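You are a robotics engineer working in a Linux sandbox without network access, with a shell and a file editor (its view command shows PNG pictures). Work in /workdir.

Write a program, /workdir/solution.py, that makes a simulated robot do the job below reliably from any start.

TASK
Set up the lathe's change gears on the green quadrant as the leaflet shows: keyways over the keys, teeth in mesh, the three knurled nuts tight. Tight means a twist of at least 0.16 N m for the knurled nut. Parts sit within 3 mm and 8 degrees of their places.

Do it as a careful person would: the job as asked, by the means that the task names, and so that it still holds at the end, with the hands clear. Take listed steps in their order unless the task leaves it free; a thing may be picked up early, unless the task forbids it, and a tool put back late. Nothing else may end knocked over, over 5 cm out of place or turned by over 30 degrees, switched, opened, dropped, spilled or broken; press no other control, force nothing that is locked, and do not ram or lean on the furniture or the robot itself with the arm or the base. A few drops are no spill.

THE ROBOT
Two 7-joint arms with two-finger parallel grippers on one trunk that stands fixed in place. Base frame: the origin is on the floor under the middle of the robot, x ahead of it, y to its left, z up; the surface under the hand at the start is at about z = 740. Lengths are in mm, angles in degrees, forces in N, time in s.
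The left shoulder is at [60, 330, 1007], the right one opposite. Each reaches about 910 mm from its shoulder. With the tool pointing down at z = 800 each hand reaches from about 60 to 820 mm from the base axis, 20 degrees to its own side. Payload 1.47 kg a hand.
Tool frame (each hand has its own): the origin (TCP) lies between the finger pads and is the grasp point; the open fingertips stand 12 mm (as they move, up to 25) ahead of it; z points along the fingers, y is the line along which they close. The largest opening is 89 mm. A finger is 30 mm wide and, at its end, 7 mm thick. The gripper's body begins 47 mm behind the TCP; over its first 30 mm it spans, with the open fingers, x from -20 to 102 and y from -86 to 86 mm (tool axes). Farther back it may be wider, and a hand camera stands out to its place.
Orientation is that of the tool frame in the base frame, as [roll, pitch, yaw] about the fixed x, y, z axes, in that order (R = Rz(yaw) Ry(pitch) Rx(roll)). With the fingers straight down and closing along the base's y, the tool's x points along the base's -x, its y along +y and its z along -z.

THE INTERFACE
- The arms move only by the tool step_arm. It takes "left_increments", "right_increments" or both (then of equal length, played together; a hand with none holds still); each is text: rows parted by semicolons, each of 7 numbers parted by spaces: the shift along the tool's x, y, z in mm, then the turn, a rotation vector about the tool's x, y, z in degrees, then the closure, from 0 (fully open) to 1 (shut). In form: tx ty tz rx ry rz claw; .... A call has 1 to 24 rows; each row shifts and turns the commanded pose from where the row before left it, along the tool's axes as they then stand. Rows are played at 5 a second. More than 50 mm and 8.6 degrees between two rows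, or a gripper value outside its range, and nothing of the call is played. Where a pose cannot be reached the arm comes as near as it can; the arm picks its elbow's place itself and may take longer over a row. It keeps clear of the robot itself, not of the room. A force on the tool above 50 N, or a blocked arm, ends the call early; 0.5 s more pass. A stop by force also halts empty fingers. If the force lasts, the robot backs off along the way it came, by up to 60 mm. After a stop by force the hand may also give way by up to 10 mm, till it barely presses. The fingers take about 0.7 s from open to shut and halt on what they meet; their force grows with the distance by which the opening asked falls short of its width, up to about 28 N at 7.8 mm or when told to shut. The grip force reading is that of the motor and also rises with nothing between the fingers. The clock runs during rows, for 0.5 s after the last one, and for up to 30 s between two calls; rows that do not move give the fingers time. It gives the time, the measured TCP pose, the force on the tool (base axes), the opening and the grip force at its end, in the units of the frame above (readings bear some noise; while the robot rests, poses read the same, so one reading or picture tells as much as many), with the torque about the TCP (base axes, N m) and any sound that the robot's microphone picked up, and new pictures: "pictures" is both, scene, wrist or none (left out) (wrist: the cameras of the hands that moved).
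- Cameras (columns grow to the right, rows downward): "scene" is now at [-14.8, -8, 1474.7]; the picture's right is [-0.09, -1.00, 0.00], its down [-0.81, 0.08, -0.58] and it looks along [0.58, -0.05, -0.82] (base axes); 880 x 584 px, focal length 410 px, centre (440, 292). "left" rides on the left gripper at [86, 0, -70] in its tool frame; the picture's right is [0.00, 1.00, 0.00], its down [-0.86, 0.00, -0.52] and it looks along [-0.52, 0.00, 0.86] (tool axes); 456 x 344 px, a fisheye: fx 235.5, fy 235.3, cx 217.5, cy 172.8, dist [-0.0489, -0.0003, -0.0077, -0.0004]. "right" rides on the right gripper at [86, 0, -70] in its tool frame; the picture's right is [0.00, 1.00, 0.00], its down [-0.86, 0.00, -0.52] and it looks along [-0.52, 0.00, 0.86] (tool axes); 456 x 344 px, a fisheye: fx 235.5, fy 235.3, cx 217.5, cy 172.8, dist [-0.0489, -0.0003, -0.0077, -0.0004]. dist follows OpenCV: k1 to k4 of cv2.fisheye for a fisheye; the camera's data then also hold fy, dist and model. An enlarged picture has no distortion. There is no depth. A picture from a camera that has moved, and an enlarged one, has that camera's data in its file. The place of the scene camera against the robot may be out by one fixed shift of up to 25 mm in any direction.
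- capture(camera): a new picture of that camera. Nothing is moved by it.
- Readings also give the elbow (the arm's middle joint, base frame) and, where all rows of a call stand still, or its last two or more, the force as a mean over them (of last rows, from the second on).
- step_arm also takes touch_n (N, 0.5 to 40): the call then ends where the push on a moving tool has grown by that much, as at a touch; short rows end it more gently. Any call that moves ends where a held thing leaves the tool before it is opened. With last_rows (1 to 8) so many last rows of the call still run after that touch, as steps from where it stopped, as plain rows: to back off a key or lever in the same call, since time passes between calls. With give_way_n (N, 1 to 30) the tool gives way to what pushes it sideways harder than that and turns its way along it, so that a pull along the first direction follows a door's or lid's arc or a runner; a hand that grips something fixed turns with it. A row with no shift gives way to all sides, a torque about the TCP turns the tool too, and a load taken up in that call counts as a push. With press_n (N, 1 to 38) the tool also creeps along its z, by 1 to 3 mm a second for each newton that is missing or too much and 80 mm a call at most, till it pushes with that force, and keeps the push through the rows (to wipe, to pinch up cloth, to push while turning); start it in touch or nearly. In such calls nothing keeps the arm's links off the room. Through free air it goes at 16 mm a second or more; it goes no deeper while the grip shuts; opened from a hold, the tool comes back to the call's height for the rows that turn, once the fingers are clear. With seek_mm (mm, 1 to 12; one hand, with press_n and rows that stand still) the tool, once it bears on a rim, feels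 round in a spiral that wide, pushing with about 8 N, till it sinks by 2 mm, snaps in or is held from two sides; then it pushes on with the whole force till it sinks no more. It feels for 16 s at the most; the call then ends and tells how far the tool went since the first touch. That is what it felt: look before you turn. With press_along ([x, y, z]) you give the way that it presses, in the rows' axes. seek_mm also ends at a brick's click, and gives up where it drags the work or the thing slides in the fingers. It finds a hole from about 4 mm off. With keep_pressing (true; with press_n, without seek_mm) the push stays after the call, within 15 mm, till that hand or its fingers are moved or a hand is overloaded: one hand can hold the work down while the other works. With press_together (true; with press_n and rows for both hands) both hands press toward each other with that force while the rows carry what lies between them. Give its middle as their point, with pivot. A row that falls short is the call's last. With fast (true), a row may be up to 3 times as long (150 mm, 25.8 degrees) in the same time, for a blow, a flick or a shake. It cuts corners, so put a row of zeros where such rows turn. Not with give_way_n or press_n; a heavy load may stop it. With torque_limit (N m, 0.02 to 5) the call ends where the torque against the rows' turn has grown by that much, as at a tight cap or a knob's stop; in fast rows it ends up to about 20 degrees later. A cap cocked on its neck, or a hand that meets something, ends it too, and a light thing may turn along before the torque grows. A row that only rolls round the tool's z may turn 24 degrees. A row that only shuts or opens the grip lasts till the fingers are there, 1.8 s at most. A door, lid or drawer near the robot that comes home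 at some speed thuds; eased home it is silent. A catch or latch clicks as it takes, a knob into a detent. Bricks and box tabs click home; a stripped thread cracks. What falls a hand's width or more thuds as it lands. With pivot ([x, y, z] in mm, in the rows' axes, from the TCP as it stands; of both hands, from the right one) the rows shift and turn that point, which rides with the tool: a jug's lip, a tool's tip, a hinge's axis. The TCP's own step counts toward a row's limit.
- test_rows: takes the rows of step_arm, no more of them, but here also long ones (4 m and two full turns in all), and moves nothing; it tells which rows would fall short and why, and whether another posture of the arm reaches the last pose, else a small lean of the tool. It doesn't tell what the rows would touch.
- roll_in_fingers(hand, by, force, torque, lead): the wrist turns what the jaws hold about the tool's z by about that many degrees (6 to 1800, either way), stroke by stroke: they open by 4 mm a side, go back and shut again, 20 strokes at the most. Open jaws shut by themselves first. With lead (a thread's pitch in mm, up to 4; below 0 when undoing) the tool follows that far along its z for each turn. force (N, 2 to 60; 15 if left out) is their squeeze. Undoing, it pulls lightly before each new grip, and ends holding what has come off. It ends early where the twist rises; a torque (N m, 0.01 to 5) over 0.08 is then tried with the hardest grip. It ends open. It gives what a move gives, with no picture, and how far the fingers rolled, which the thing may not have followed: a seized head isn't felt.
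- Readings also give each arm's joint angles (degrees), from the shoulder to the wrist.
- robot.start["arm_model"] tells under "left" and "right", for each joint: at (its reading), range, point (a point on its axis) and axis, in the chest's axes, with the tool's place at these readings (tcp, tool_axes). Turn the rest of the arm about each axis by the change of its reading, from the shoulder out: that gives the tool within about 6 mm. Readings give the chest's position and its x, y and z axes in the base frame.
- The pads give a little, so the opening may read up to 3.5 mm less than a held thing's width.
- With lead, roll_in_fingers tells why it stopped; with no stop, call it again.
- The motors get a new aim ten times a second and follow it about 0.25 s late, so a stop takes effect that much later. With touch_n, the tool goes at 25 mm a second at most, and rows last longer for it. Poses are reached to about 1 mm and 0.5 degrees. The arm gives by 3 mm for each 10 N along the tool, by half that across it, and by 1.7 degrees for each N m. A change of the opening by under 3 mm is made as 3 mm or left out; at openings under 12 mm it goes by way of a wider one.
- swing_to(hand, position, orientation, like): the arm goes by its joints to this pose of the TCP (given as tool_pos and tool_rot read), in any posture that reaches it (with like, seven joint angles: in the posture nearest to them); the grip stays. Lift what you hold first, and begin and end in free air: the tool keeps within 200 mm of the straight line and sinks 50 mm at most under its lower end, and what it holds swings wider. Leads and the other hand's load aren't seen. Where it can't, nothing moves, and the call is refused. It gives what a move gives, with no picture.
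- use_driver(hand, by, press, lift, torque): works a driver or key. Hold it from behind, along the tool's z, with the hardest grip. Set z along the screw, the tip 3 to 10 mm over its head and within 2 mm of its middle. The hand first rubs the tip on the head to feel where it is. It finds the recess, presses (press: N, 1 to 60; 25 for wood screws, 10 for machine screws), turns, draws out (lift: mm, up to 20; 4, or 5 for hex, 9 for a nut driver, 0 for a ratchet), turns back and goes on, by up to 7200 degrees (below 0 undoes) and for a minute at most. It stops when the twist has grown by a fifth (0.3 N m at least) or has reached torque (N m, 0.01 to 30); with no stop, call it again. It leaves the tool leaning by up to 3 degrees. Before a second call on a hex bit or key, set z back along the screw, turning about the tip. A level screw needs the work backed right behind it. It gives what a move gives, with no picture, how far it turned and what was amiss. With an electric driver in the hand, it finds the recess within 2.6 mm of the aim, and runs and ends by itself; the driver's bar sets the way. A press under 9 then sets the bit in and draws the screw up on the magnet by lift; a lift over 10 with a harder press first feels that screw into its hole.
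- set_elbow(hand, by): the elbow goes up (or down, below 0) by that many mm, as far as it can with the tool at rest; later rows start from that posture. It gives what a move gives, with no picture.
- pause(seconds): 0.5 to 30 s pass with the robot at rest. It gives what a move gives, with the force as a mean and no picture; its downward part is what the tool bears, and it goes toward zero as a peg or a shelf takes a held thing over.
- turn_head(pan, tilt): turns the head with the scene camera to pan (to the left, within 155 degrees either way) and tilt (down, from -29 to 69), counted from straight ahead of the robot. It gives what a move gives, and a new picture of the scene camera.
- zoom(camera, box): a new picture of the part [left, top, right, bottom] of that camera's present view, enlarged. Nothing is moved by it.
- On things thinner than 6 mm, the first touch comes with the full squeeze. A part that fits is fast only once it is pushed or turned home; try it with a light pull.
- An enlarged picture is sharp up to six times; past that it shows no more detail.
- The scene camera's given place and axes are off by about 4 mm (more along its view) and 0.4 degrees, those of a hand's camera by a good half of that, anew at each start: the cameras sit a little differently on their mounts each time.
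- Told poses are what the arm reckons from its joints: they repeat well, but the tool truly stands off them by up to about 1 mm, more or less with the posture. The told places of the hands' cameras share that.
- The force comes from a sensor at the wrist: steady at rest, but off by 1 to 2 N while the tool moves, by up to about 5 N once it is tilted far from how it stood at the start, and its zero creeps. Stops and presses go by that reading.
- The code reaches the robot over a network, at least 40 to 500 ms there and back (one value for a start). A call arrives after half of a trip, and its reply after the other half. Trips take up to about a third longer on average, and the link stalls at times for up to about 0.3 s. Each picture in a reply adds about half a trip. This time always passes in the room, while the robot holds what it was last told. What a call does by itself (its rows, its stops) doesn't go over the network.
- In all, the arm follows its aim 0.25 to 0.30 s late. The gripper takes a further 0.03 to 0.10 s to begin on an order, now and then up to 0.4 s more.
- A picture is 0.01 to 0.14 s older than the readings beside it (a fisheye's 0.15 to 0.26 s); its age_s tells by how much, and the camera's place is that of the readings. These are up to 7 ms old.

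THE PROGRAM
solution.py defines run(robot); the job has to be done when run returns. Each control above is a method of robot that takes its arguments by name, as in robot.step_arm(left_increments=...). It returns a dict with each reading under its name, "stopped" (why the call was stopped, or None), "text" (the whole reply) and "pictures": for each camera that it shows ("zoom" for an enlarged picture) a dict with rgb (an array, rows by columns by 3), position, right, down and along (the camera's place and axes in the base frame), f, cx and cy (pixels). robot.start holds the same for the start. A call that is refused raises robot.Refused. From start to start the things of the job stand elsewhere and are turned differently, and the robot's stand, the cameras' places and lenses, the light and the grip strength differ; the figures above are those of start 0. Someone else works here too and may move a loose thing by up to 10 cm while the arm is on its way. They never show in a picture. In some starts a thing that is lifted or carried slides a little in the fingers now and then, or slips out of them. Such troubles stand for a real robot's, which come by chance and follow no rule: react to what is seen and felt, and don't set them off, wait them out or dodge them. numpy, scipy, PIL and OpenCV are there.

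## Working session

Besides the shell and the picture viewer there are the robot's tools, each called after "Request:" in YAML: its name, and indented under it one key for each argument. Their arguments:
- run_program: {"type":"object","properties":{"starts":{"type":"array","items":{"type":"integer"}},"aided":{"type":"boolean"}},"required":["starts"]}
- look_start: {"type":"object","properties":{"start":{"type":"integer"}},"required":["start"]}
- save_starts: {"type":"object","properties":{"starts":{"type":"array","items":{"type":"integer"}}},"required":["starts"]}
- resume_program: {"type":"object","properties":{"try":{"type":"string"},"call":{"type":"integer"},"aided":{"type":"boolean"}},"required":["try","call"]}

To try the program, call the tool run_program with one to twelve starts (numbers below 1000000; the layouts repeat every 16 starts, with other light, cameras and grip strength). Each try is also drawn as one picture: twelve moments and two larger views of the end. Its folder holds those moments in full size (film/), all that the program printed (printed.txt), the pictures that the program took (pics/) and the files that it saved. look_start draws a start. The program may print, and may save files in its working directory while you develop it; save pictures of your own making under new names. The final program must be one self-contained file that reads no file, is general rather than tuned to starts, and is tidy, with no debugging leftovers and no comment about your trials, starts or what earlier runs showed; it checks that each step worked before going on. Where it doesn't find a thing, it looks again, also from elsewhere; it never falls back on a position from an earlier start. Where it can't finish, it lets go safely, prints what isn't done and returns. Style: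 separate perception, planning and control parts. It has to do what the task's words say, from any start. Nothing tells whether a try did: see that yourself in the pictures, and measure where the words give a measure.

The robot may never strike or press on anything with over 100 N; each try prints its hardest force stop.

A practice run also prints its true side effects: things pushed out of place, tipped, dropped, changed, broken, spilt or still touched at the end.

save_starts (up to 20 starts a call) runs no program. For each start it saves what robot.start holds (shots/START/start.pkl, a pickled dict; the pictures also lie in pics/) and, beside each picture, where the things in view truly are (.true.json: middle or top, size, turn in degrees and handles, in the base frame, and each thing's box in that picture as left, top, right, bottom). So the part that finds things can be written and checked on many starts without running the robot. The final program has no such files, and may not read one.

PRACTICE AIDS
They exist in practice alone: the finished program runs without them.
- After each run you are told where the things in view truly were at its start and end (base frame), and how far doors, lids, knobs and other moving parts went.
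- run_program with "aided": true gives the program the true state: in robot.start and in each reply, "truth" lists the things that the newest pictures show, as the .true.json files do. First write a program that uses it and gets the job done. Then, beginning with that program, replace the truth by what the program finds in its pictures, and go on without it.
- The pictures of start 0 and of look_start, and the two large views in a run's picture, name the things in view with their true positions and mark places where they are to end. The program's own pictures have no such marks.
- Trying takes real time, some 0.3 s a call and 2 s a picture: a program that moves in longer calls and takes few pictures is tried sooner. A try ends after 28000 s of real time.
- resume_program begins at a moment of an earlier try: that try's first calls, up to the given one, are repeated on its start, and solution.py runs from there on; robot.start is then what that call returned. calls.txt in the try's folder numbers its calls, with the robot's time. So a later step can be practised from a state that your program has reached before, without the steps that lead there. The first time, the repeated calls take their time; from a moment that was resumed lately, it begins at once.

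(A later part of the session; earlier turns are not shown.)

Request:
run_program:
  starts: [32,35,37,39,40,42,44,45,46,47]
  aided: true

```text
start 32: the program ran to its end; ended at 1802 s after 739 calls; force stops 0; side effects: none; picture: runs/021_start32/film.png
truly, at the start (base frame, mm): keyed bush middle [438.0, 228.0, 752.0], turned 135.0 degrees; keyed bush middle [452.0, 145.0, 752.0], turned -102.0 degrees; keyed bush middle [432.0, -101.0, 752.0], turned 70.0 degrees; small steel gear middle [610.0, -145.0, 766.0], turned -90.0 degrees; large iron gear middle [605.0, 185.0, 766.0], turned -90.0 degrees; white nylon gear middle [610.0, 95.0, 766.0], turned -90.0 degrees; blue nylon gear middle [605.0, -225.0, 766.0], turned -90.0 degrees; spacer collar middle [627.0, 15.0, 766.0], turned -90.0 degrees; spacer collar middle [627.0, -55.0, 766.0], turned -90.0 degrees; knurled nut middle [474.0, -218.0, 761.0], turned -35.0 degrees; knurled nut middle [633.0, -98.0, 761.0], turned 9.0 degrees; knurled nut middle [554.0, -288.0, 747.0], turned -103.0 degrees; gear quadrant middle [540.0, -20.0, 777.0], turned -90.0 degrees; change gears kit board middle [565.0, -20.0, 752.0], turned -90.0 degrees; orange t-shirt middle [534.0, -422.0, 777.0], its own corners (two of the hem, then the upper outer ends) [[462.0, -421.0, 741.0], [533.0, -408.0, 742.0], [586.0, -511.0, 741.0], [485.0, -348.0, 742.0]], the middle of its top edge [623.0, -433.0, 745.0], 18% lying open; gear train leaflet middle [792.0, -15.0, 873.0], turned -93.0 degrees
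truly, at the end (base frame, mm): keyed bush middle [540.0, -65.0, 780.0], turned -81.0 degrees; keyed bush middle [540.0, 23.0, 780.0], turned -76.0 degrees; keyed bush middle [540.0, -21.0, 780.0], turned -88.0 degrees; small steel gear middle [540.0, 22.0, 776.0], turned -74.0 degrees; large iron gear middle [540.0, -21.0, 776.0], turned -88.0 degrees; white nylon gear middle [539.0, -21.0, 786.0], turned -90.0 degrees; blue nylon gear middle [540.0, -65.0, 786.0], turned -81.0 degrees; spacer collar middle [540.0, 22.0, 786.0], turned -79.0 degrees; spacer collar middle [540.0, -65.0, 776.0], turned -80.0 degrees; knurled nut middle [540.0, -21.0, 800.0], turned 170.0 degrees; knurled nut middle [540.0, 23.0, 800.0], turned -175.0 degrees; knurled nut middle [540.0, -65.0, 800.0], turned 52.0 degrees; orange t-shirt middle [534.0, -422.0, 777.0], its own corners (two of the hem, then the upper outer ends) [[462.0, -421.0, 741.0], [533.0, -408.0, 742.0], [586.0, -511.0, 741.0], [485.0, -348.0, 742.0]], the middle of its top edge [623.0, -433.0, 745.0], 18% lying open
Not done: the parts on stud 2 don't sit as the leaflet shows.

start 35: the program ran to its end; ended at 1478 s after 922 calls; force stops 0; side effects: none; picture: runs/021_start35/film.png
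truly, at the start (base frame, mm): keyed bush middle [538.0, 57.0, 766.0], turned 72.0 degrees; keyed bush middle [497.0, 210.0, 752.0], turned 49.0 degrees; keyed bush middle [529.0, -45.0, 766.0], turned 41.0 degrees; small steel gear middle [660.0, -145.0, 766.0], turned -90.0 degrees; large iron gear middle [655.0, 185.0, 766.0], turned -90.0 degrees; white nylon gear middle [660.0, 95.0, 766.0], turned -90.0 degrees; blue nylon gear middle [655.0, -225.0, 766.0], turned -90.0 degrees; spacer collar middle [677.0, 15.0, 766.0], turned -90.0 degrees; spacer collar middle [677.0, -55.0, 766.0], turned -90.0 degrees; knurled nut middle [730.0, -104.0, 752.0], turned 92.0 degrees; knurled nut middle [603.0, -221.0, 761.0], turned 95.0 degrees; knurled nut middle [471.0, -194.0, 747.0], turned -22.0 degrees; orange t-shirt middle [584.0, -422.0, 777.0], its own corners (two of the hem, then the upper outer ends) [[512.0, -421.0, 741.0], [583.0, -408.0, 742.0], [636.0, -511.0, 741.0], [535.0, -348.0, 742.0]], the middle of its top edge [673.0, -433.0, 745.0], 18% lying open; gear quadrant middle [590.0, -20.0, 777.0], turned -90.0 degrees; change gears kit board middle [615.0, -20.0, 752.0], turned -90.0 degrees
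truly, at the end (base frame, mm): keyed bush middle [590.0, 23.0, 780.0], turned -72.0 degrees; keyed bush middle [590.0, -65.0, 780.0], turned -80.0 degrees; keyed bush middle [589.0, -20.0, 780.0], turned -89.0 degrees; small steel gear middle [589.0, 23.0, 776.0], turned -70.0 degrees; large iron gear middle [589.0, -20.0, 776.0], turned -89.0 degrees; white nylon gear middle [660.0, 95.0, 766.0], turned -90.0 degrees; blue nylon gear middle [655.0, -225.0, 766.0], turned -90.0 degrees; spacer collar middle [591.0, 24.0, 792.0], turned -87.0 degrees; spacer collar middle [590.0, -65.0, 776.0], turned -80.0 degrees; knurled nut middle [730.0, -104.0, 752.0], turned 92.0 degrees; knurled nut middle [603.0, -221.0, 761.0], turned 95.0 degrees; knurled nut middle [471.0, -194.0, 747.0], turned -22.0 degrees; orange t-shirt middle [584.0, -422.0, 777.0], its own corners (two of the hem, then the upper outer ends) [[512.0, -421.0, 741.0], [583.0, -408.0, 742.0], [636.0, -511.0, 741.0], [535.0, -348.0, 742.0]], the middle of its top edge [673.0, -433.0, 745.0], 18% lying open
collar on stud 1: the part isn't on its stud
collar on stud 1: the part isn't where it was seen
collar on stud 1: the part isn't where it was seen
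collar on stud 1: the part isn't where it was seen
collar on stud 1: the part isn't where it was seen
collar on stud 1: the part isn't where it was seen
collar on stud 1: the part isn't where it was seen
collar on stud 1: no such part is in sight
Stopped at collar on stud 1: it failed 8 times. Not done: collar on stud 1, 20-tooth white gear on stud 2, 24-tooth blue gear on stud 3, knurled nut on stud 1, knurled nut on stud 2, knurled nut on stud 3.

start 37: the program ran to its end; ended at 1647 s after 663 calls; force stops 0; side effects: none; picture: runs/021_start37/film.png
truly, at the start (base frame, mm): keyed bush middle [712.0, 129.0, 766.0], turned 51.0 degrees; keyed bush middle [499.0, -97.0, 752.0], turned 7.0 degrees; keyed bush middle [482.0, -34.0, 752.0], turned 101.0 degrees; small steel gear middle [660.0, -145.0, 766.0], turned -90.0 degrees; large iron gear middle [655.0, 185.0, 766.0], turned -90.0 degrees; white nylon gear middle [660.0, 95.0, 766.0], turned -90.0 degrees; blue nylon gear middle [655.0, -225.0, 766.0], turned -90.0 degrees; spacer collar middle [677.0, 15.0, 766.0], turned -90.0 degrees; spacer collar middle [677.0, -55.0, 766.0], turned -90.0 degrees; knurled nut middle [516.0, 14.0, 761.0], turned 90.0 degrees; knurled nut middle [466.0, -143.0, 747.0], turned 92.0 degrees; knurled nut middle [706.0, -163.0, 761.0], turned 104.0 degrees; orange t-shirt middle [584.0, -422.0, 777.0], its own corners (two of the hem, then the upper outer ends) [[512.0, -421.0, 741.0], [583.0, -408.0, 742.0], [636.0, -511.0, 741.0], [535.0, -348.0, 742.0]], the middle of its top edge [673.0, -433.0, 745.0], 18% lying open; gear quadrant middle [590.0, -20.0, 777.0], turned -90.0 degrees; change gears kit board middle [615.0, -20.0, 752.0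], turned -90.0 degrees
truly, at the end (base frame, mm): keyed bush middle [590.0, -64.0, 780.0], turned -85.0 degrees; keyed bush middle [590.0, -20.0, 780.0], turned -91.0 degrees; keyed bush middle [590.0, 23.0, 780.0], turned -91.0 degrees; small steel gear middle [590.0, 24.0, 776.0], turned -90.0 degrees; large iron gear middle [590.0, -20.0, 776.0], turned -91.0 degrees; white nylon gear middle [590.0, -20.0, 786.0], turned -91.0 degrees; blue nylon gear middle [590.0, -64.0, 786.0], turned -84.0 degrees; spacer collar middle [590.0, 24.0, 786.0], turned -89.0 degrees; knurled nut middle [590.0, 24.0, 800.0], turned -95.0 degrees; knurled nut middle [590.0, -20.0, 800.0], turned -61.0 degrees; knurled nut middle [590.0, -64.0, 800.0], turned -85.0 degrees; orange t-shirt middle [584.0, -422.0, 777.0], its own corners (two of the hem, then the upper outer ends) [[512.0, -421.0, 741.0], [583.0, -408.0, 742.0], [636.0, -511.0, 741.0], [535.0, -348.0, 742.0]], the middle of its top edge [673.0, -433.0, 745.0], 18% lying open
left arm: the robot refused a move (it found no way there; nothing moved)

start 39: the program ran to its end; ended at 2103 s after 796 calls; force stops 0; side effects: none; picture: runs/021_start39/film.png
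truly, at the start (base frame, mm): keyed bush middle [414.0, 181.0, 752.0], turned 104.0 degrees; keyed bush middle [415.0, -82.0, 752.0], turned 18.0 degrees; keyed bush middle [697.0, 139.0, 749.0], turned 118.0 degrees; small steel gear middle [610.0, -145.0, 766.0], turned -90.0 degrees; large iron gear middle [605.0, 185.0, 766.0], turned -90.0 degrees; white nylon gear middle [610.0, 95.0, 766.0], turned -90.0 degrees; blue nylon gear middle [605.0, -225.0, 766.0], turned -90.0 degrees; spacer collar middle [627.0, 15.0, 766.0], turned -90.0 degrees; spacer collar middle [627.0, -55.0, 766.0], turned -90.0 degrees; knurled nut middle [452.0, -30.0, 750.0], turned 59.0 degrees; knurled nut middle [436.0, 32.0, 747.0], turned -125.0 degrees; knurled nut middle [436.0, -279.0, 747.0], turned -80.0 degrees; gear quadrant middle [540.0, -20.0, 777.0], turned -90.0 degrees; change gears kit board middle [565.0, -20.0, 752.0], turned -90.0 degrees; orange t-shirt middle [534.0, -422.0, 777.0], its own corners (two of the hem, then the upper outer ends) [[463.0, -421.0, 741.0], [533.0, -408.0, 742.0], [586.0, -511.0, 741.0], [485.0, -347.0, 742.0]], the middle of its top edge [623.0, -433.0, 745.0], 18% lying open
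truly, at the end (base frame, mm): keyed bush middle [540.0, -64.0, 780.0], turned -79.0 degrees; keyed bush middle [540.0, 23.0, 780.0], turned -88.0 degrees; keyed bush middle [540.0, -20.0, 780.0], turned -91.0 degrees; small steel gear middle [540.0, 24.0, 776.0], turned -88.0 degrees; large iron gear middle [540.0, -20.0, 776.0], turned -90.0 degrees; white nylon gear middle [540.0, -20.0, 786.0], turned -92.0 degrees; blue nylon gear middle [540.0, -64.0, 786.0], turned -79.0 degrees; spacer collar middle [540.0, 24.0, 786.0], turned -88.0 degrees; spacer collar middle [540.0, -64.0, 776.0], turned -79.0 degrees; knurled nut middle [540.0, 23.0, 800.0], turned -65.0 degrees; knurled nut middle [540.0, -20.0, 800.0], turned 171.0 degrees; knurled nut middle [540.0, -64.0, 800.0], turned 166.0 degrees; orange t-shirt middle [534.0, -422.0, 777.0], its own corners (two of the hem, then the upper outer ends) [[463.0, -421.0, 741.0], [533.0, -408.0, 742.0], [586.0, -511.0, 741.0], [485.0, -347.0, 742.0]], the middle of its top edge [623.0, -433.0, 745.0], 18% lying open
keyed bush on stud 2: the left hand didn't get where it was sent (stopped in row 10 (left hand): the force on the tool changed by as much as was asked; the commanded pose now lies on the row's line, as far along as the tool got)
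keyed bush on stud 2: the left hand didn't get where it was sent (stopped in row 11 (left hand): the force on the tool changed by as much as was asked; the commanded pose now lies on the row's line, as far along as the tool got)
keyed bush on stud 2: the left hand didn't get where it was sent (stopped in row 10 (left hand): the force on the tool changed by as much as was asked; the commanded pose now lies on the row's line, as far along as the tool got)

start 40: the program ran to its end; ended at 1735 s after 710 calls; force stops 0; side effects: none; picture: runs/021_start40/film.png
truly, at the start (base frame, mm): keyed bush middle [484.0, -171.0, 749.0], turned 97.0 degrees; keyed bush middle [469.0, -229.0, 752.0], turned 104.0 degrees; keyed bush middle [710.0, 61.0, 766.0], turned -178.0 degrees; small steel gear middle [660.0, -245.0, 766.0], turned -90.0 degrees; large iron gear middle [655.0, 85.0, 766.0], turned -90.0 degrees; white nylon gear middle [660.0, -5.0, 766.0], turned -90.0 degrees; blue nylon gear middle [655.0, -325.0, 766.0], turned -90.0 degrees; spacer collar middle [677.0, -85.0, 766.0], turned -90.0 degrees; spacer collar middle [677.0, -155.0, 766.0], turned -90.0 degrees; knurled nut middle [540.0, -306.0, 761.0], turned 132.0 degrees; knurled nut middle [706.0, -211.0, 761.0], turned 8.0 degrees; knurled nut middle [485.0, -375.0, 747.0], turned -136.0 degrees; gear quadrant middle [590.0, -120.0, 777.0], turned -90.0 degrees; change gears kit board middle [615.0, -120.0, 752.0], turned -90.0 degrees; orange t-shirt middle [584.0, -522.0, 777.0], its own corners (two of the hem, then the upper outer ends) [[512.0, -521.0, 741.0], [583.0, -508.0, 742.0], [636.0, -611.0, 741.0], [535.0, -448.0, 742.0]], the middle of its top edge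 [673.0, -533.0, 745.0], 18% lying open
truly, at the end (base frame, mm): keyed bush middle [590.0, -76.0, 780.0], turned -91.0 degrees; keyed bush middle [590.0, -120.0, 780.0], turned -91.0 degrees; keyed bush middle [590.0, -164.0, 780.0], turned -83.0 degrees; small steel gear middle [590.0, -76.0, 776.0], turned -91.0 degrees; large iron gear middle [590.0, -120.0, 776.0], turned -90.0 degrees; white nylon gear middle [590.0, -119.0, 786.0], turned -90.0 degrees; blue nylon gear middle [590.0, -164.0, 786.0], turned -82.0 degrees; spacer collar middle [590.0, -76.0, 786.0], turned -91.0 degrees; spacer collar middle [590.0, -164.0, 776.0], turned -84.0 degrees; knurled nut middle [590.0, -120.0, 800.0], turned -1.0 degrees; knurled nut middle [590.0, -76.0, 800.0], turned -136.0 degrees; knurled nut middle [590.0, -164.0, 800.0], turned 78.0 degrees; orange t-shirt middle [584.0, -522.0, 777.0], its own corners (two of the hem, then the upper outer ends) [[512.0, -521.0, 741.0], [583.0, -508.0, 742.0], [636.0, -611.0, 741.0], [535.0, -448.0, 742.0]], the middle of its top edge [673.0, -533.0, 745.0], 18% lying open; gear quadrant middle [590.0, -120.0, 777.0], turned -90.0 degrees; change gears kit board middle [615.0, -120.0, 752.0], turned -90.0 degrees
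keyed bush on stud 1: the right hand didn't get where it was sent (stopped in row 5 (right hand): the held thing left the tool; the commanded pose is now the measured one)
keyed bush on stud 2: the right hand didn't get where it was sent (stopped in row 5 (right hand): the held thing left the tool; the commanded pose is now the measured one)

start 42: the program ran to its end; ended at 1360 s after 927 calls; force stops 0; side effects: none; picture: runs/021_start42/film.png
truly, at the start (base frame, mm): keyed bush middle [485.0, -15.0, 766.0], turned -96.0 degrees; keyed bush middle [552.0, 141.0, 766.0], turned -86.0 degrees; keyed bush middle [441.0, 94.0, 752.0], turned 5.0 degrees; small steel gear middle [610.0, -195.0, 766.0], turned -90.0 degrees; large iron gear middle [605.0, 135.0, 766.0], turned -90.0 degrees; white nylon gear middle [610.0, 45.0, 766.0], turned -90.0 degrees; blue nylon gear middle [605.0, -275.0, 766.0], turned -90.0 degrees; spacer collar middle [627.0, -35.0, 766.0], turned -90.0 degrees; spacer collar middle [627.0, -105.0, 766.0], turned -90.0 degrees; knurled nut middle [549.0, -189.0, 761.0], turned -64.0 degrees; knurled nut middle [412.0, -98.0, 747.0], turned 124.0 degrees; knurled nut middle [453.0, -349.0, 747.0], turned -108.0 degrees; orange t-shirt middle [534.0, -472.0, 777.0], its own corners (two of the hem, then the upper outer ends) [[462.0, -471.0, 741.0], [533.0, -458.0, 742.0], [586.0, -561.0, 741.0], [485.0, -398.0, 742.0]], the middle of its top edge [623.0, -483.0, 745.0], 18% lying open; gear quadrant middle [540.0, -70.0, 777.0], turned -90.0 degrees; change gears kit board middle [565.0, -70.0, 752.0], turned -90.0 degrees
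truly, at the end (base frame, mm): keyed bush middle [540.0, -27.0, 780.0], turned -90.0 degrees; keyed bush middle [539.0, -114.0, 780.0], turned -82.0 degrees; keyed bush middle [540.0, -70.0, 780.0], turned -91.0 degrees; small steel gear middle [540.0, -27.0, 776.0], turned -90.0 degrees; large iron gear middle [538.0, -71.0, 793.0], turned -88.0 degrees; white nylon gear middle [610.0, 45.0, 766.0], turned -90.0 degrees; blue nylon gear middle [605.0, -275.0, 766.0], turned -90.0 degrees; spacer collar middle [627.0, -35.0, 766.0], turned -90.0 degrees; spacer collar middle [539.0, -114.0, 776.0], turned -82.0 degrees; knurled nut middle [549.0, -189.0, 761.0], turned -64.0 degrees; knurled nut middle [412.0, -98.0, 747.0], turned 124.0 degrees; knurled nut middle [453.0, -349.0, 747.0], turned -108.0 degrees; orange t-shirt middle [534.0, -472.0, 777.0], its own corners (two of the hem, then the upper outer ends) [[462.0, -471.0, 741.0], [533.0, -458.0, 742.0], [586.0, -561.0, 741.0], [485.0, -398.0, 742.0]], the middle of its top edge [623.0, -483.0, 745.0], 18% lying open; gear quadrant middle [540.0, -70.0, 777.0], turned -90.0 degrees
27-tooth iron gear on stud 2: the part isn't on its stud
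27-tooth iron gear on stud 2: the part isn't where it was seen
27-tooth iron gear on stud 2: the part isn't where it was seen
27-tooth iron gear on stud 2: no such part is in sight
27-tooth iron gear on stud 2: the part isn't where it was seen
27-tooth iron gear on stud 2: no such part is in sight
27-tooth iron gear on stud 2: no such part is in sight
27-tooth iron gear on stud 2: the part isn't where it was seen
Stopped at 27-tooth iron gear on stud 2: it failed 8 times. Not done: 27-tooth iron gear on stud 2, collar on stud 1, 20-tooth white gear on stud 2, 24-tooth blue gear on stud 3, knurled nut on stud 1, knurled nut on stud 2, knurled nut on stud 3.

start 44: the program ran to its end; ended at 1710 s after 659 calls; force stops 0; side effects: none; picture: runs/021_start44/film.png
truly, at the start (base frame, mm): keyed bush middle [545.0, -48.0, 752.0], turned 161.0 degrees; keyed bush middle [571.0, 71.0, 766.0], turned 16.0 degrees; keyed bush middle [586.0, 21.0, 766.0], turned 78.0 degrees; small steel gear middle [710.0, -195.0, 766.0], turned -90.0 degrees; large iron gear middle [705.0, 135.0, 766.0], turned -90.0 degrees; white nylon gear middle [710.0, 45.0, 766.0], turned -90.0 degrees; blue nylon gear middle [705.0, -275.0, 766.0], turned -90.0 degrees; spacer collar middle [727.0, -35.0, 766.0], turned -90.0 degrees; spacer collar middle [727.0, -105.0, 766.0], turned -90.0 degrees; knurled nut middle [552.0, -249.0, 747.0], turned 161.0 degrees; knurled nut middle [787.0, -158.0, 752.0], turned 95.0 degrees; knurled nut middle [549.0, -332.0, 747.0], turned -136.0 degrees; gear quadrant middle [640.0, -70.0, 777.0], turned -90.0 degrees; orange t-shirt middle [634.0, -472.0, 777.0], its own corners (two of the hem, then the upper outer ends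) [[562.0, -471.0, 741.0], [633.0, -458.0, 742.0], [686.0, -561.0, 741.0], [585.0, -398.0, 742.0]], the middle of its top edge [723.0, -483.0, 745.0], 18% lying open; change gears kit board middle [665.0, -70.0, 752.0], turned -90.0 degrees
truly, at the end (base frame, mm): keyed bush middle [640.0, -70.0, 780.0], turned -91.0 degrees; keyed bush middle [640.0, -115.0, 780.0], turned -81.0 degrees; keyed bush middle [640.0, -27.0, 780.0], turned -90.0 degrees; small steel gear middle [640.0, -27.0, 776.0], turned -90.0 degrees; large iron gear middle [640.0, -71.0, 776.0], turned -91.0 degrees; white nylon gear middle [640.0, -70.0, 786.0], turned -92.0 degrees; blue nylon gear middle [640.0, -115.0, 786.0], turned -81.0 degrees; spacer collar middle [640.0, -27.0, 786.0], turned -90.0 degrees; knurled nut middle [640.0, -70.0, 800.0], turned 68.0 degrees; knurled nut middle [640.0, -27.0, 800.0], turned 51.0 degrees; knurled nut middle [640.0, -115.0, 800.0], turned 117.0 degrees; orange t-shirt middle [634.0, -472.0, 777.0], its own corners (two of the hem, then the upper outer ends) [[562.0, -471.0, 741.0], [633.0, -458.0, 742.0], [686.0, -561.0, 741.0], [585.0, -398.0, 742.0]], the middle of its top edge [723.0, -483.0, 745.0], 18% lying open

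start 45: the program ran to its end; ended at 889 s after 458 calls; force stops 0; side effects: none; picture: runs/021_start45/film.png
truly, at the start (base frame, mm): keyed bush middle [523.0, 220.0, 752.0], turned -110.0 degrees; keyed bush middle [528.0, 128.0, 752.0], turned -11.0 degrees; keyed bush middle [542.0, 30.0, 749.0], turned -100.0 degrees; small steel gear middle [710.0, -145.0, 766.0], turned -90.0 degrees; large iron gear middle [705.0, 185.0, 766.0], turned -90.0 degrees; white nylon gear middle [710.0, 95.0, 766.0], turned -90.0 degrees; blue nylon gear middle [705.0, -225.0, 766.0], turned -90.0 degrees; spacer collar middle [727.0, 15.0, 766.0], turned -90.0 degrees; spacer collar middle [727.0, -55.0, 766.0], turned -90.0 degrees; knurled nut middle [529.0, -181.0, 747.0], turned 123.0 degrees; knurled nut middle [779.0, -104.0, 752.0], turned 100.0 degrees; knurled nut middle [579.0, -301.0, 747.0], turned 174.0 degrees; orange t-shirt middle [634.0, -422.0, 777.0], its own corners (two of the hem, then the upper outer ends) [[562.0, -421.0, 741.0], [633.0, -408.0, 742.0], [686.0, -511.0, 741.0], [585.0, -348.0, 742.0]], the middle of its top edge [723.0, -433.0, 745.0], 18% lying open; gear quadrant middle [640.0, -20.0, 777.0], turned -90.0 degrees; change gears kit board middle [665.0, -20.0, 752.0], turned -90.0 degrees
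truly, at the end (base frame, mm): keyed bush middle [639.0, -64.0, 780.0], turned -80.0 degrees; keyed bush middle [639.0, -20.0, 780.0], turned -91.0 degrees; keyed bush middle [639.0, 23.0, 780.0], turned -89.0 degrees; small steel gear middle [640.0, 24.0, 776.0], turned -89.0 degrees; large iron gear middle [639.0, -20.0, 776.0], turned -90.0 degrees; white nylon gear middle [639.0, -20.0, 786.0], turned -91.0 degrees; blue nylon gear middle [639.0, -64.0, 786.0], turned -81.0 degrees; spacer collar middle [639.0, 24.0, 786.0], turned -87.0 degrees; knurled nut middle [529.0, -181.0, 747.0], turned 123.0 degrees; knurled nut middle [779.0, -104.0, 752.0], turned 100.0 degrees; knurled nut middle [579.0, -301.0, 747.0], turned 174.0 degrees; change gears kit board middle [665.0, -20.0, 752.0], turned -90.0 degrees; gear quadrant middle [640.0, -20.0, 777.0], turned -90.0 degrees; gear train leaflet middle [927.0, -14.0, 873.0], turned -86.0 degrees; orange t-shirt middle [634.0, -422.0, 777.0], its own corners (two of the hem, then the upper outer ends) [[562.0, -421.0, 741.0], [633.0, -408.0, 742.0], [686.0, -511.0, 741.0], [585.0, -348.0, 742.0]], the middle of its top edge [723.0, -433.0, 745.0], 18% lying open
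CRASH points)):
        ~~~~~~~~~~^^^^^^^^^^^^^^^^^^^^^^^^^^^^^^^^^^^^^^^^^^^^^^^^^^^^^^
  File "solution.py", line 1081, in plan_route
    if end is not None and abs(joints[6] - chain.roll * swing - end[6]) > 180:
                               ~~~~~~^^^
TypeError: 'NoneType' object is not subscriptable

start 46: the program ran to its end; ended at 1041 s after 818 calls; force stops 0; side effects: none; picture: runs/021_start46/film.png
truly, at the start (base frame, mm): keyed bush middle [541.0, 80.0, 766.0], turned -56.0 degrees; keyed bush middle [709.0, -7.0, 766.0], turned 149.0 degrees; keyed bush middle [526.0, 8.0, 766.0], turned 104.0 degrees; small steel gear middle [660.0, -245.0, 766.0], turned -90.0 degrees; large iron gear middle [655.0, 85.0, 766.0], turned -90.0 degrees; white nylon gear middle [660.0, -5.0, 766.0], turned -90.0 degrees; blue nylon gear middle [655.0, -325.0, 766.0], turned -90.0 degrees; spacer collar middle [677.0, -85.0, 766.0], turned -90.0 degrees; spacer collar middle [677.0, -155.0, 766.0], turned -90.0 degrees; knurled nut middle [501.0, -129.0, 752.0], turned 91.0 degrees; knurled nut middle [484.0, -399.0, 747.0], turned 75.0 degrees; knurled nut middle [729.0, -269.0, 753.0], turned 83.0 degrees; orange t-shirt middle [584.0, -522.0, 777.0], its own corners (two of the hem, then the upper outer ends) [[512.0, -521.0, 741.0], [583.0, -508.0, 742.0], [636.0, -611.0, 741.0], [535.0, -448.0, 742.0]], the middle of its top edge [673.0, -533.0, 745.0], 18% lying open; gear quadrant middle [590.0, -120.0, 777.0], turned -90.0 degrees; change gears kit board middle [615.0, -120.0, 752.0], turned -90.0 degrees
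truly, at the end (base frame, mm): keyed bush middle [590.0, -120.0, 780.0], turned -89.0 degrees; keyed bush middle [590.0, -77.0, 780.0], turned -90.0 degrees; keyed bush middle [664.0, -131.0, 763.0], turned -12.0 degrees; small steel gear middle [660.0, -245.0, 766.0], turned -90.0 degrees; large iron gear middle [655.0, 85.0, 766.0], turned -90.0 degrees; white nylon gear middle [660.0, -5.0, 766.0], turned -90.0 degrees; blue nylon gear middle [655.0, -325.0, 766.0], turned -90.0 degrees; spacer collar middle [677.0, -85.0, 766.0], turned -90.0 degrees; spacer collar middle [677.0, -156.0, 766.0], turned -90.0 degrees; knurled nut middle [501.0, -129.0, 752.0], turned 91.0 degrees; knurled nut middle [484.0, -399.0, 747.0], turned 75.0 degrees; knurled nut middle [729.0, -269.0, 753.0], turned 83.0 degrees; orange t-shirt middle [584.0, -522.0, 777.0], its own corners (two of the hem, then the upper outer ends) [[512.0, -521.0, 741.0], [583.0, -508.0, 742.0], [636.0, -611.0, 741.0], [535.0, -448.0, 742.0]], the middle of its top edge [673.0, -533.0, 745.0], 18% lying open; gear quadrant middle [590.0, -120.0, 777.0], turned -90.0 degrees; change gears kit board middle [615.0, -120.0, 752.0], turned -90.0 degrees
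keyed bush on stud 1: the right hand didn't get where it was sent (stopped in row 5 (right hand): the held thing left the tool; the commanded pose is now the measured one)
keyed bush on stud 1: the right hand didn't get where it was sent (stopped in row 2 (right hand): the held thing left the tool; the commanded pose is now the measured one)
keyed bush on stud 1: the right hand didn't get where it was sent (stopped (right hand): the held thing left the tool; the commanded pose is now the measured one)
keyed bush on stud 1: the part isn't where it was seen
keyed bush on stud 3: the part isn't where it was seen
keyed bush on stud 3: no such part is in sight
keyed bush on stud 3: the part isn't where it was seen
keyed bush on stud 3: no such part is in sight
keyed bush on stud 3: the part isn't where it was seen
keyed bush on stud 3: no such part is in sight
keyed bush on stud 3: the part isn't where it was seen
keyed bush on stud 3: no place was found to look from
Stopped at keyed bush on stud 3: it failed 8 times. Not done: keyed bush on stud 3, 16-tooth steel gear on stud 1, collar on stud 3, 27-tooth iron gear on stud 2, collar on stud 1, 20-tooth white gear on stud 2, 24-tooth blue gear on stud 3, knurled nut on stud 1, knurled nut on stud 2, knurled nut on stud 3.

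start 47: the program ran to its end; ended at 1573 s after 718 calls; force stops 0; side effects: none; picture: runs/021_start47/film.png
truly, at the start (base frame, mm): keyed bush middle [483.0, 40.0, 752.0], turned -26.0 degrees; keyed bush middle [685.0, -99.0, 766.0], turned -100.0 degrees; keyed bush middle [745.0, 121.0, 749.0], turned 82.0 degrees; small steel gear middle [660.0, -145.0, 766.0], turned -90.0 degrees; large iron gear middle [655.0, 185.0, 766.0], turned -90.0 degrees; white nylon gear middle [660.0, 95.0, 766.0], turned -90.0 degrees; blue nylon gear middle [655.0, -225.0, 766.0], turned -90.0 degrees; spacer collar middle [677.0, 15.0, 766.0], turned -90.0 degrees; spacer collar middle [677.0, -55.0, 766.0], turned -90.0 degrees; knurled nut middle [530.0, -65.0, 761.0], turned -60.0 degrees; knurled nut middle [702.0, -318.0, 747.0], turned 130.0 degrees; knurled nut middle [519.0, -248.0, 761.0], turned -111.0 degrees; gear quadrant middle [590.0, -20.0, 777.0], turned -90.0 degrees; orange t-shirt middle [584.0, -422.0, 777.0], its own corners (two of the hem, then the upper outer ends) [[512.0, -421.0, 741.0], [583.0, -408.0, 742.0], [636.0, -511.0, 741.0], [535.0, -348.0, 742.0]], the middle of its top edge [673.0, -433.0, 745.0], 18% lying open; change gears kit board middle [615.0, -20.0, 752.0], turned -90.0 degrees
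truly, at the end (base frame, mm): keyed bush middle [590.0, 23.0, 780.0], turned -89.0 degrees; keyed bush middle [590.0, -20.0, 780.0], turned -91.0 degrees; keyed bush middle [589.0, -65.0, 780.0], turned -83.0 degrees; small steel gear middle [590.0, 23.0, 776.0], turned -89.0 degrees; large iron gear middle [589.0, -21.0, 776.0], turned -91.0 degrees; white nylon gear middle [590.0, -21.0, 786.0], turned -90.0 degrees; blue nylon gear middle [589.0, -65.0, 786.0], turned -83.0 degrees; spacer collar middle [590.0, 23.0, 786.0], turned -88.0 degrees; spacer collar middle [589.0, -64.0, 776.0], turned -82.0 degrees; knurled nut middle [590.0, 23.0, 800.0], turned 7.0 degrees; knurled nut middle [590.0, -65.0, 800.0], turned 39.0 degrees; knurled nut middle [590.0, -20.0, 800.0], turned 134.0 degrees; orange t-shirt middle [584.0, -422.0, 777.0], its own corners (two of the hem, then the upper outer ends) [[512.0, -421.0, 741.0], [583.0, -408.0, 742.0], [636.0, -511.0, 741.0], [535.0, -348.0, 742.0]], the middle of its top edge [673.0, -433.0, 745.0], 18% lying open
```

```bash
cd /workdir && ls && wc -l src/*.py && python3 digest.py 021 && grep VERIFY runs/021*/log.txt
```

```text
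__pycache__
build.sh
collect1.py
data.py
dev.py
digest.py
ed.py
hooks.py
lib.py
mos.py
my
pics
pk.py
rp.py
runs
shapes0.py
sheet.py
shots
show.sh
solution.py
src
start0
t1.py
t10.py
t11.py
t12.py
t13.py
t14.py
t15.py
t16.py
t17.py
t18.py
t19.py
t2.py
t20.py
t21.py
t22.py
t23.py
t3.py
t4.py
t5.py
t6.py
t7.py
t8.py
t9.py
tr.py
   16 src/a_head.py
   26 src/b_measures.py
   96 src/c_geometry.py
  277 src/d_fit.py
  134 src/e_shapes.py
  259 src/f_bench.py
  123 src/g_close.py
   79 src/h_chain.py
  109 src/i_room.py
  230 src/j_grasp.py
  151 src/k_arm.py
  398 src/l_job.py
 1898 total
021_start32 cam 0.48 0.31 minq 0.46 0.53 0.32 0.49 err 1.9 END real 3081s
    0:iho 1:iho 2:iho 3:ihop20p28oTo 4:ihop20p28p33p38p38p38{left the tool#255}oTop20p28p33{left the tool#287}o 5:ihop20p28{left the tool#336}o 6:ihop20oTo 7:ihoTo 8:iho 9:ihorrrrrRo 10:ihorrrrrRo 11:iSihorrrrrRo
021_start35 cam 0.40 0.18 minq 0.44 0.60 0.51 0.55 err 1.3 END real 1729s
    0:iho 1:iho 2:iho 3:ihop20oTo 4:ihop20p28o 5:ihop20p28p33o 6:iho!o!<the part isn't on its stud>o!o! 6:ii<the part isn't where it was seen>o!o! 6:ii<the part isn't where it was seen>o!o! 6:ii<the part isn't where it was seen>o!o! 6:ii<the part isn't where it was seen>o!o! 6:ii<the part isn't where it was seen>o!o! 6:i!i!<the part isn't where it was seen>o!o! 6:<no such part is in sight><collar on stud 1: it failed 8 times>
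021_start37 cam <the robot refused a move (it found no> 0.25 0.25 minq 0.45 0.50 0.47 0.47 err 1.7 END real 2536s
    0:iho 1:iSiho 2:iho 3:ihop20p28oTo 4:ihop20p28p33oTo 5:ihop20p28o 6:iho 7:iho 8:iho 9:ihorrrrrRo 10:ihorrrrrRo 11:ihorrrrrRo
021_start39 cam 0.32 0.32 minq 0.38 0.49 0.35 0.49 err 1.4 END real 3081s
    0:iho 1:iS<the left hand didn't get where it was>o!o! 1:iS<the left hand didn't get where it was>o!o! 1:iS<the left hand didn't get where it was>o!o! 1:iSiSiho 2:iho 3:ihop20p28p33{left the tool#350}o 4:ihop20p28o 5:ihop20p28p33p38p38p38{left the tool#447}op20p28o 6:iho 7:iho 8:iho 9:ihorrrrrRo 10:ihorrrrrRo 11:ihorrrrrRo
021_start40 cam 0.46 0.29 minq 0.45 0.53 0.38 0.37 err 1.5 END real 2670s
    0:iS{left the tool#60}<the right hand didn't get where it was>o!o! 0:iSiho 1:i{left the tool#146}<the right hand didn't get where it was>o!o! 1:iho 2:iSiho 3:ihop20p28oTo 4:ihop20p28o 5:ihop20o 6:iho 7:iho 8:iho 9:ihorrrrrRo 10:ihorrrrrRo 11:ihorrrrrRo
021_start42 cam 0.31 0.24 minq 0.37 0.60 0.57 0.63 err 2.2 END real 1630s
    0:iho 1:iho 2:iho 3:ihop20p28{left the tool#180}o 4:ihop20p28oTo 5:iho!o!<the part isn't on its stud>o!o! 5:ii<the part isn't where it was seen>o!o! 5:i!i!<the part isn't where it was seen>o!o! 5:<no such part is in sight>o!o! 5:ii<the part isn't where it was seen>o!o! 5:<no such part is in sight>o!o! 5:<no such part is in sight>o!o! 5:ii<the part isn't where it was seen><27-tooth iron gear on stud 2: it failed>
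021_start44 cam 0.53 0.35 minq 0.41 0.52 0.40 0.46 err 1.9 END real 2684s
    0:iho 1:iho 2:iho 3:ihop20p28oTo 4:ihop20p28p33o 5:ihop20p28o 6:iSiho 7:iho 8:iho 9:iSiSihorrrrrRo 10:ihorrrrrRo 11:ihorrrrrRo
021_start45 cam 0.29 0.25 minq 0.44 0.60 0.59 0.59 err 1.9 END real 1043s
    0:iSiho 1:iho 2:iho 3:ihop20p28o 4:iSihop20p28o 5:ihop20p28p33{left the tool#332}o 6:iSiho 7:iho 8:iho 9:i
021_start46 cam 0.57 0.29 minq 0.58 0.70 0.58 0.69 err 0.7 END real 1245s
    0:i{left the tool#60}<the right hand didn't get where it was>{left the tool#61}<the right hand didn't get where it was>o!o! 0:i{left the tool#100}<the right hand didn't get where it was>o!o! 0:i!i!<the part isn't where it was seen>o!o! 0:iSihoTo 1:iho 2:ii<the part isn't where it was seen>o!o! 2:<no such part is in sight>o!o! 2:i!i!<the part isn't where it was seen>o!o! 2:<no such part is in sight>o!o! 2:i!i!<the part isn't where it was seen>o!o! 2:<no such part is in sight>o!o! 2:i!i!<the part isn't where it was seen>o!o! 2:<no place was found to look from><keyed bush on stud 3: it failed 8>
021_start47 cam 0.28 0.30 minq 0.42 0.52 0.44 0.50 err 1.6 END real 2677s
    0:iho 1:iho 2:iSiSiho 3:ihop20oTo 4:ihop20p28oTo 5:ihop20p28p33o 6:iho 7:iho 8:iho 9:ihorrrrrRo 10:ihorrrrrRo 11:iSihorrrrrRo
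runs/021_start32/log.txt:VERIFY knurled nut on stud 1 0.4:0.17 1.2:0.14 1.7:0.14 2.2:0.15 2.7:0.14 3.6:0.12 4.2:0.13 4.5:0.12 5.4:0.05 5.9:0.04 6.5:0.07 7.2:0.10
runs/021_start32/log.txt:VERIFY knurled nut on stud 2 0.1:0.20
runs/021_start32/log.txt:VERIFY knurled nut on stud 3 0.5:0.11 1.0:0.13 1.8:0.12 2.2:0.11 3.0:0.10 3.4:0.09 4.3:0.05 4.7:0.06 5.1:0.08 6.0:0.10 6.3:0.12 7.0:0.14
runs/021_start37/log.txt:VERIFY knurled nut on stud 1 0.1:0.17 0.6:0.22
runs/021_start37/log.txt:VERIFY knurled nut on stud 2 0.1:0.20
runs/021_start37/log.txt:VERIFY knurled nut on stud 3 0.0:0.23
runs/021_start39/log.txt:VERIFY knurled nut on stud 1 0.1:0.20
runs/021_start39/log.txt:VERIFY knurled nut on stud 2 0.1:0.24
runs/021_start39/log.txt:VERIFY knurled nut on stud 3 0.2:0.17 0.8:0.19
runs/021_start40/log.txt:VERIFY knurled nut on stud 1 0.1:0.18 0.7:0.23
runs/021_start40/log.txt:VERIFY knurled nut on stud 2 0.3:0.16 0.7:0.16 1.4:0.20
runs/021_start40/log.txt:VERIFY knurled nut on stud 3 0.2:0.18 1.0:0.19
runs/021_start44/log.txt:VERIFY knurled nut on stud 1 0.1:0.20
runs/021_start44/log.txt:VERIFY knurled nut on stud 2 0.1:0.18 0.8:0.27
runs/021_start44/log.txt:VERIFY knurled nut on stud 3 0.4:0.13 0.8:0.17 1.2:0.21
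runs/021_start47/log.txt:VERIFY knurled nut on stud 1 0.2:0.12 1.0:0.12 1.4:0.11 2.1:0.11 2.5:0.10 3.4:0.04 3.8:0.02 4.3:0.07 5.3:0.12 5.5:0.12 6.3:0.15 6.8:0.16
runs/021_start47/log.txt:VERIFY knurled nut on stud 2 0.2:0.18 0.8:0.20
runs/021_start47/log.txt:VERIFY knurled nut on stud 3 0.0:0.23
```

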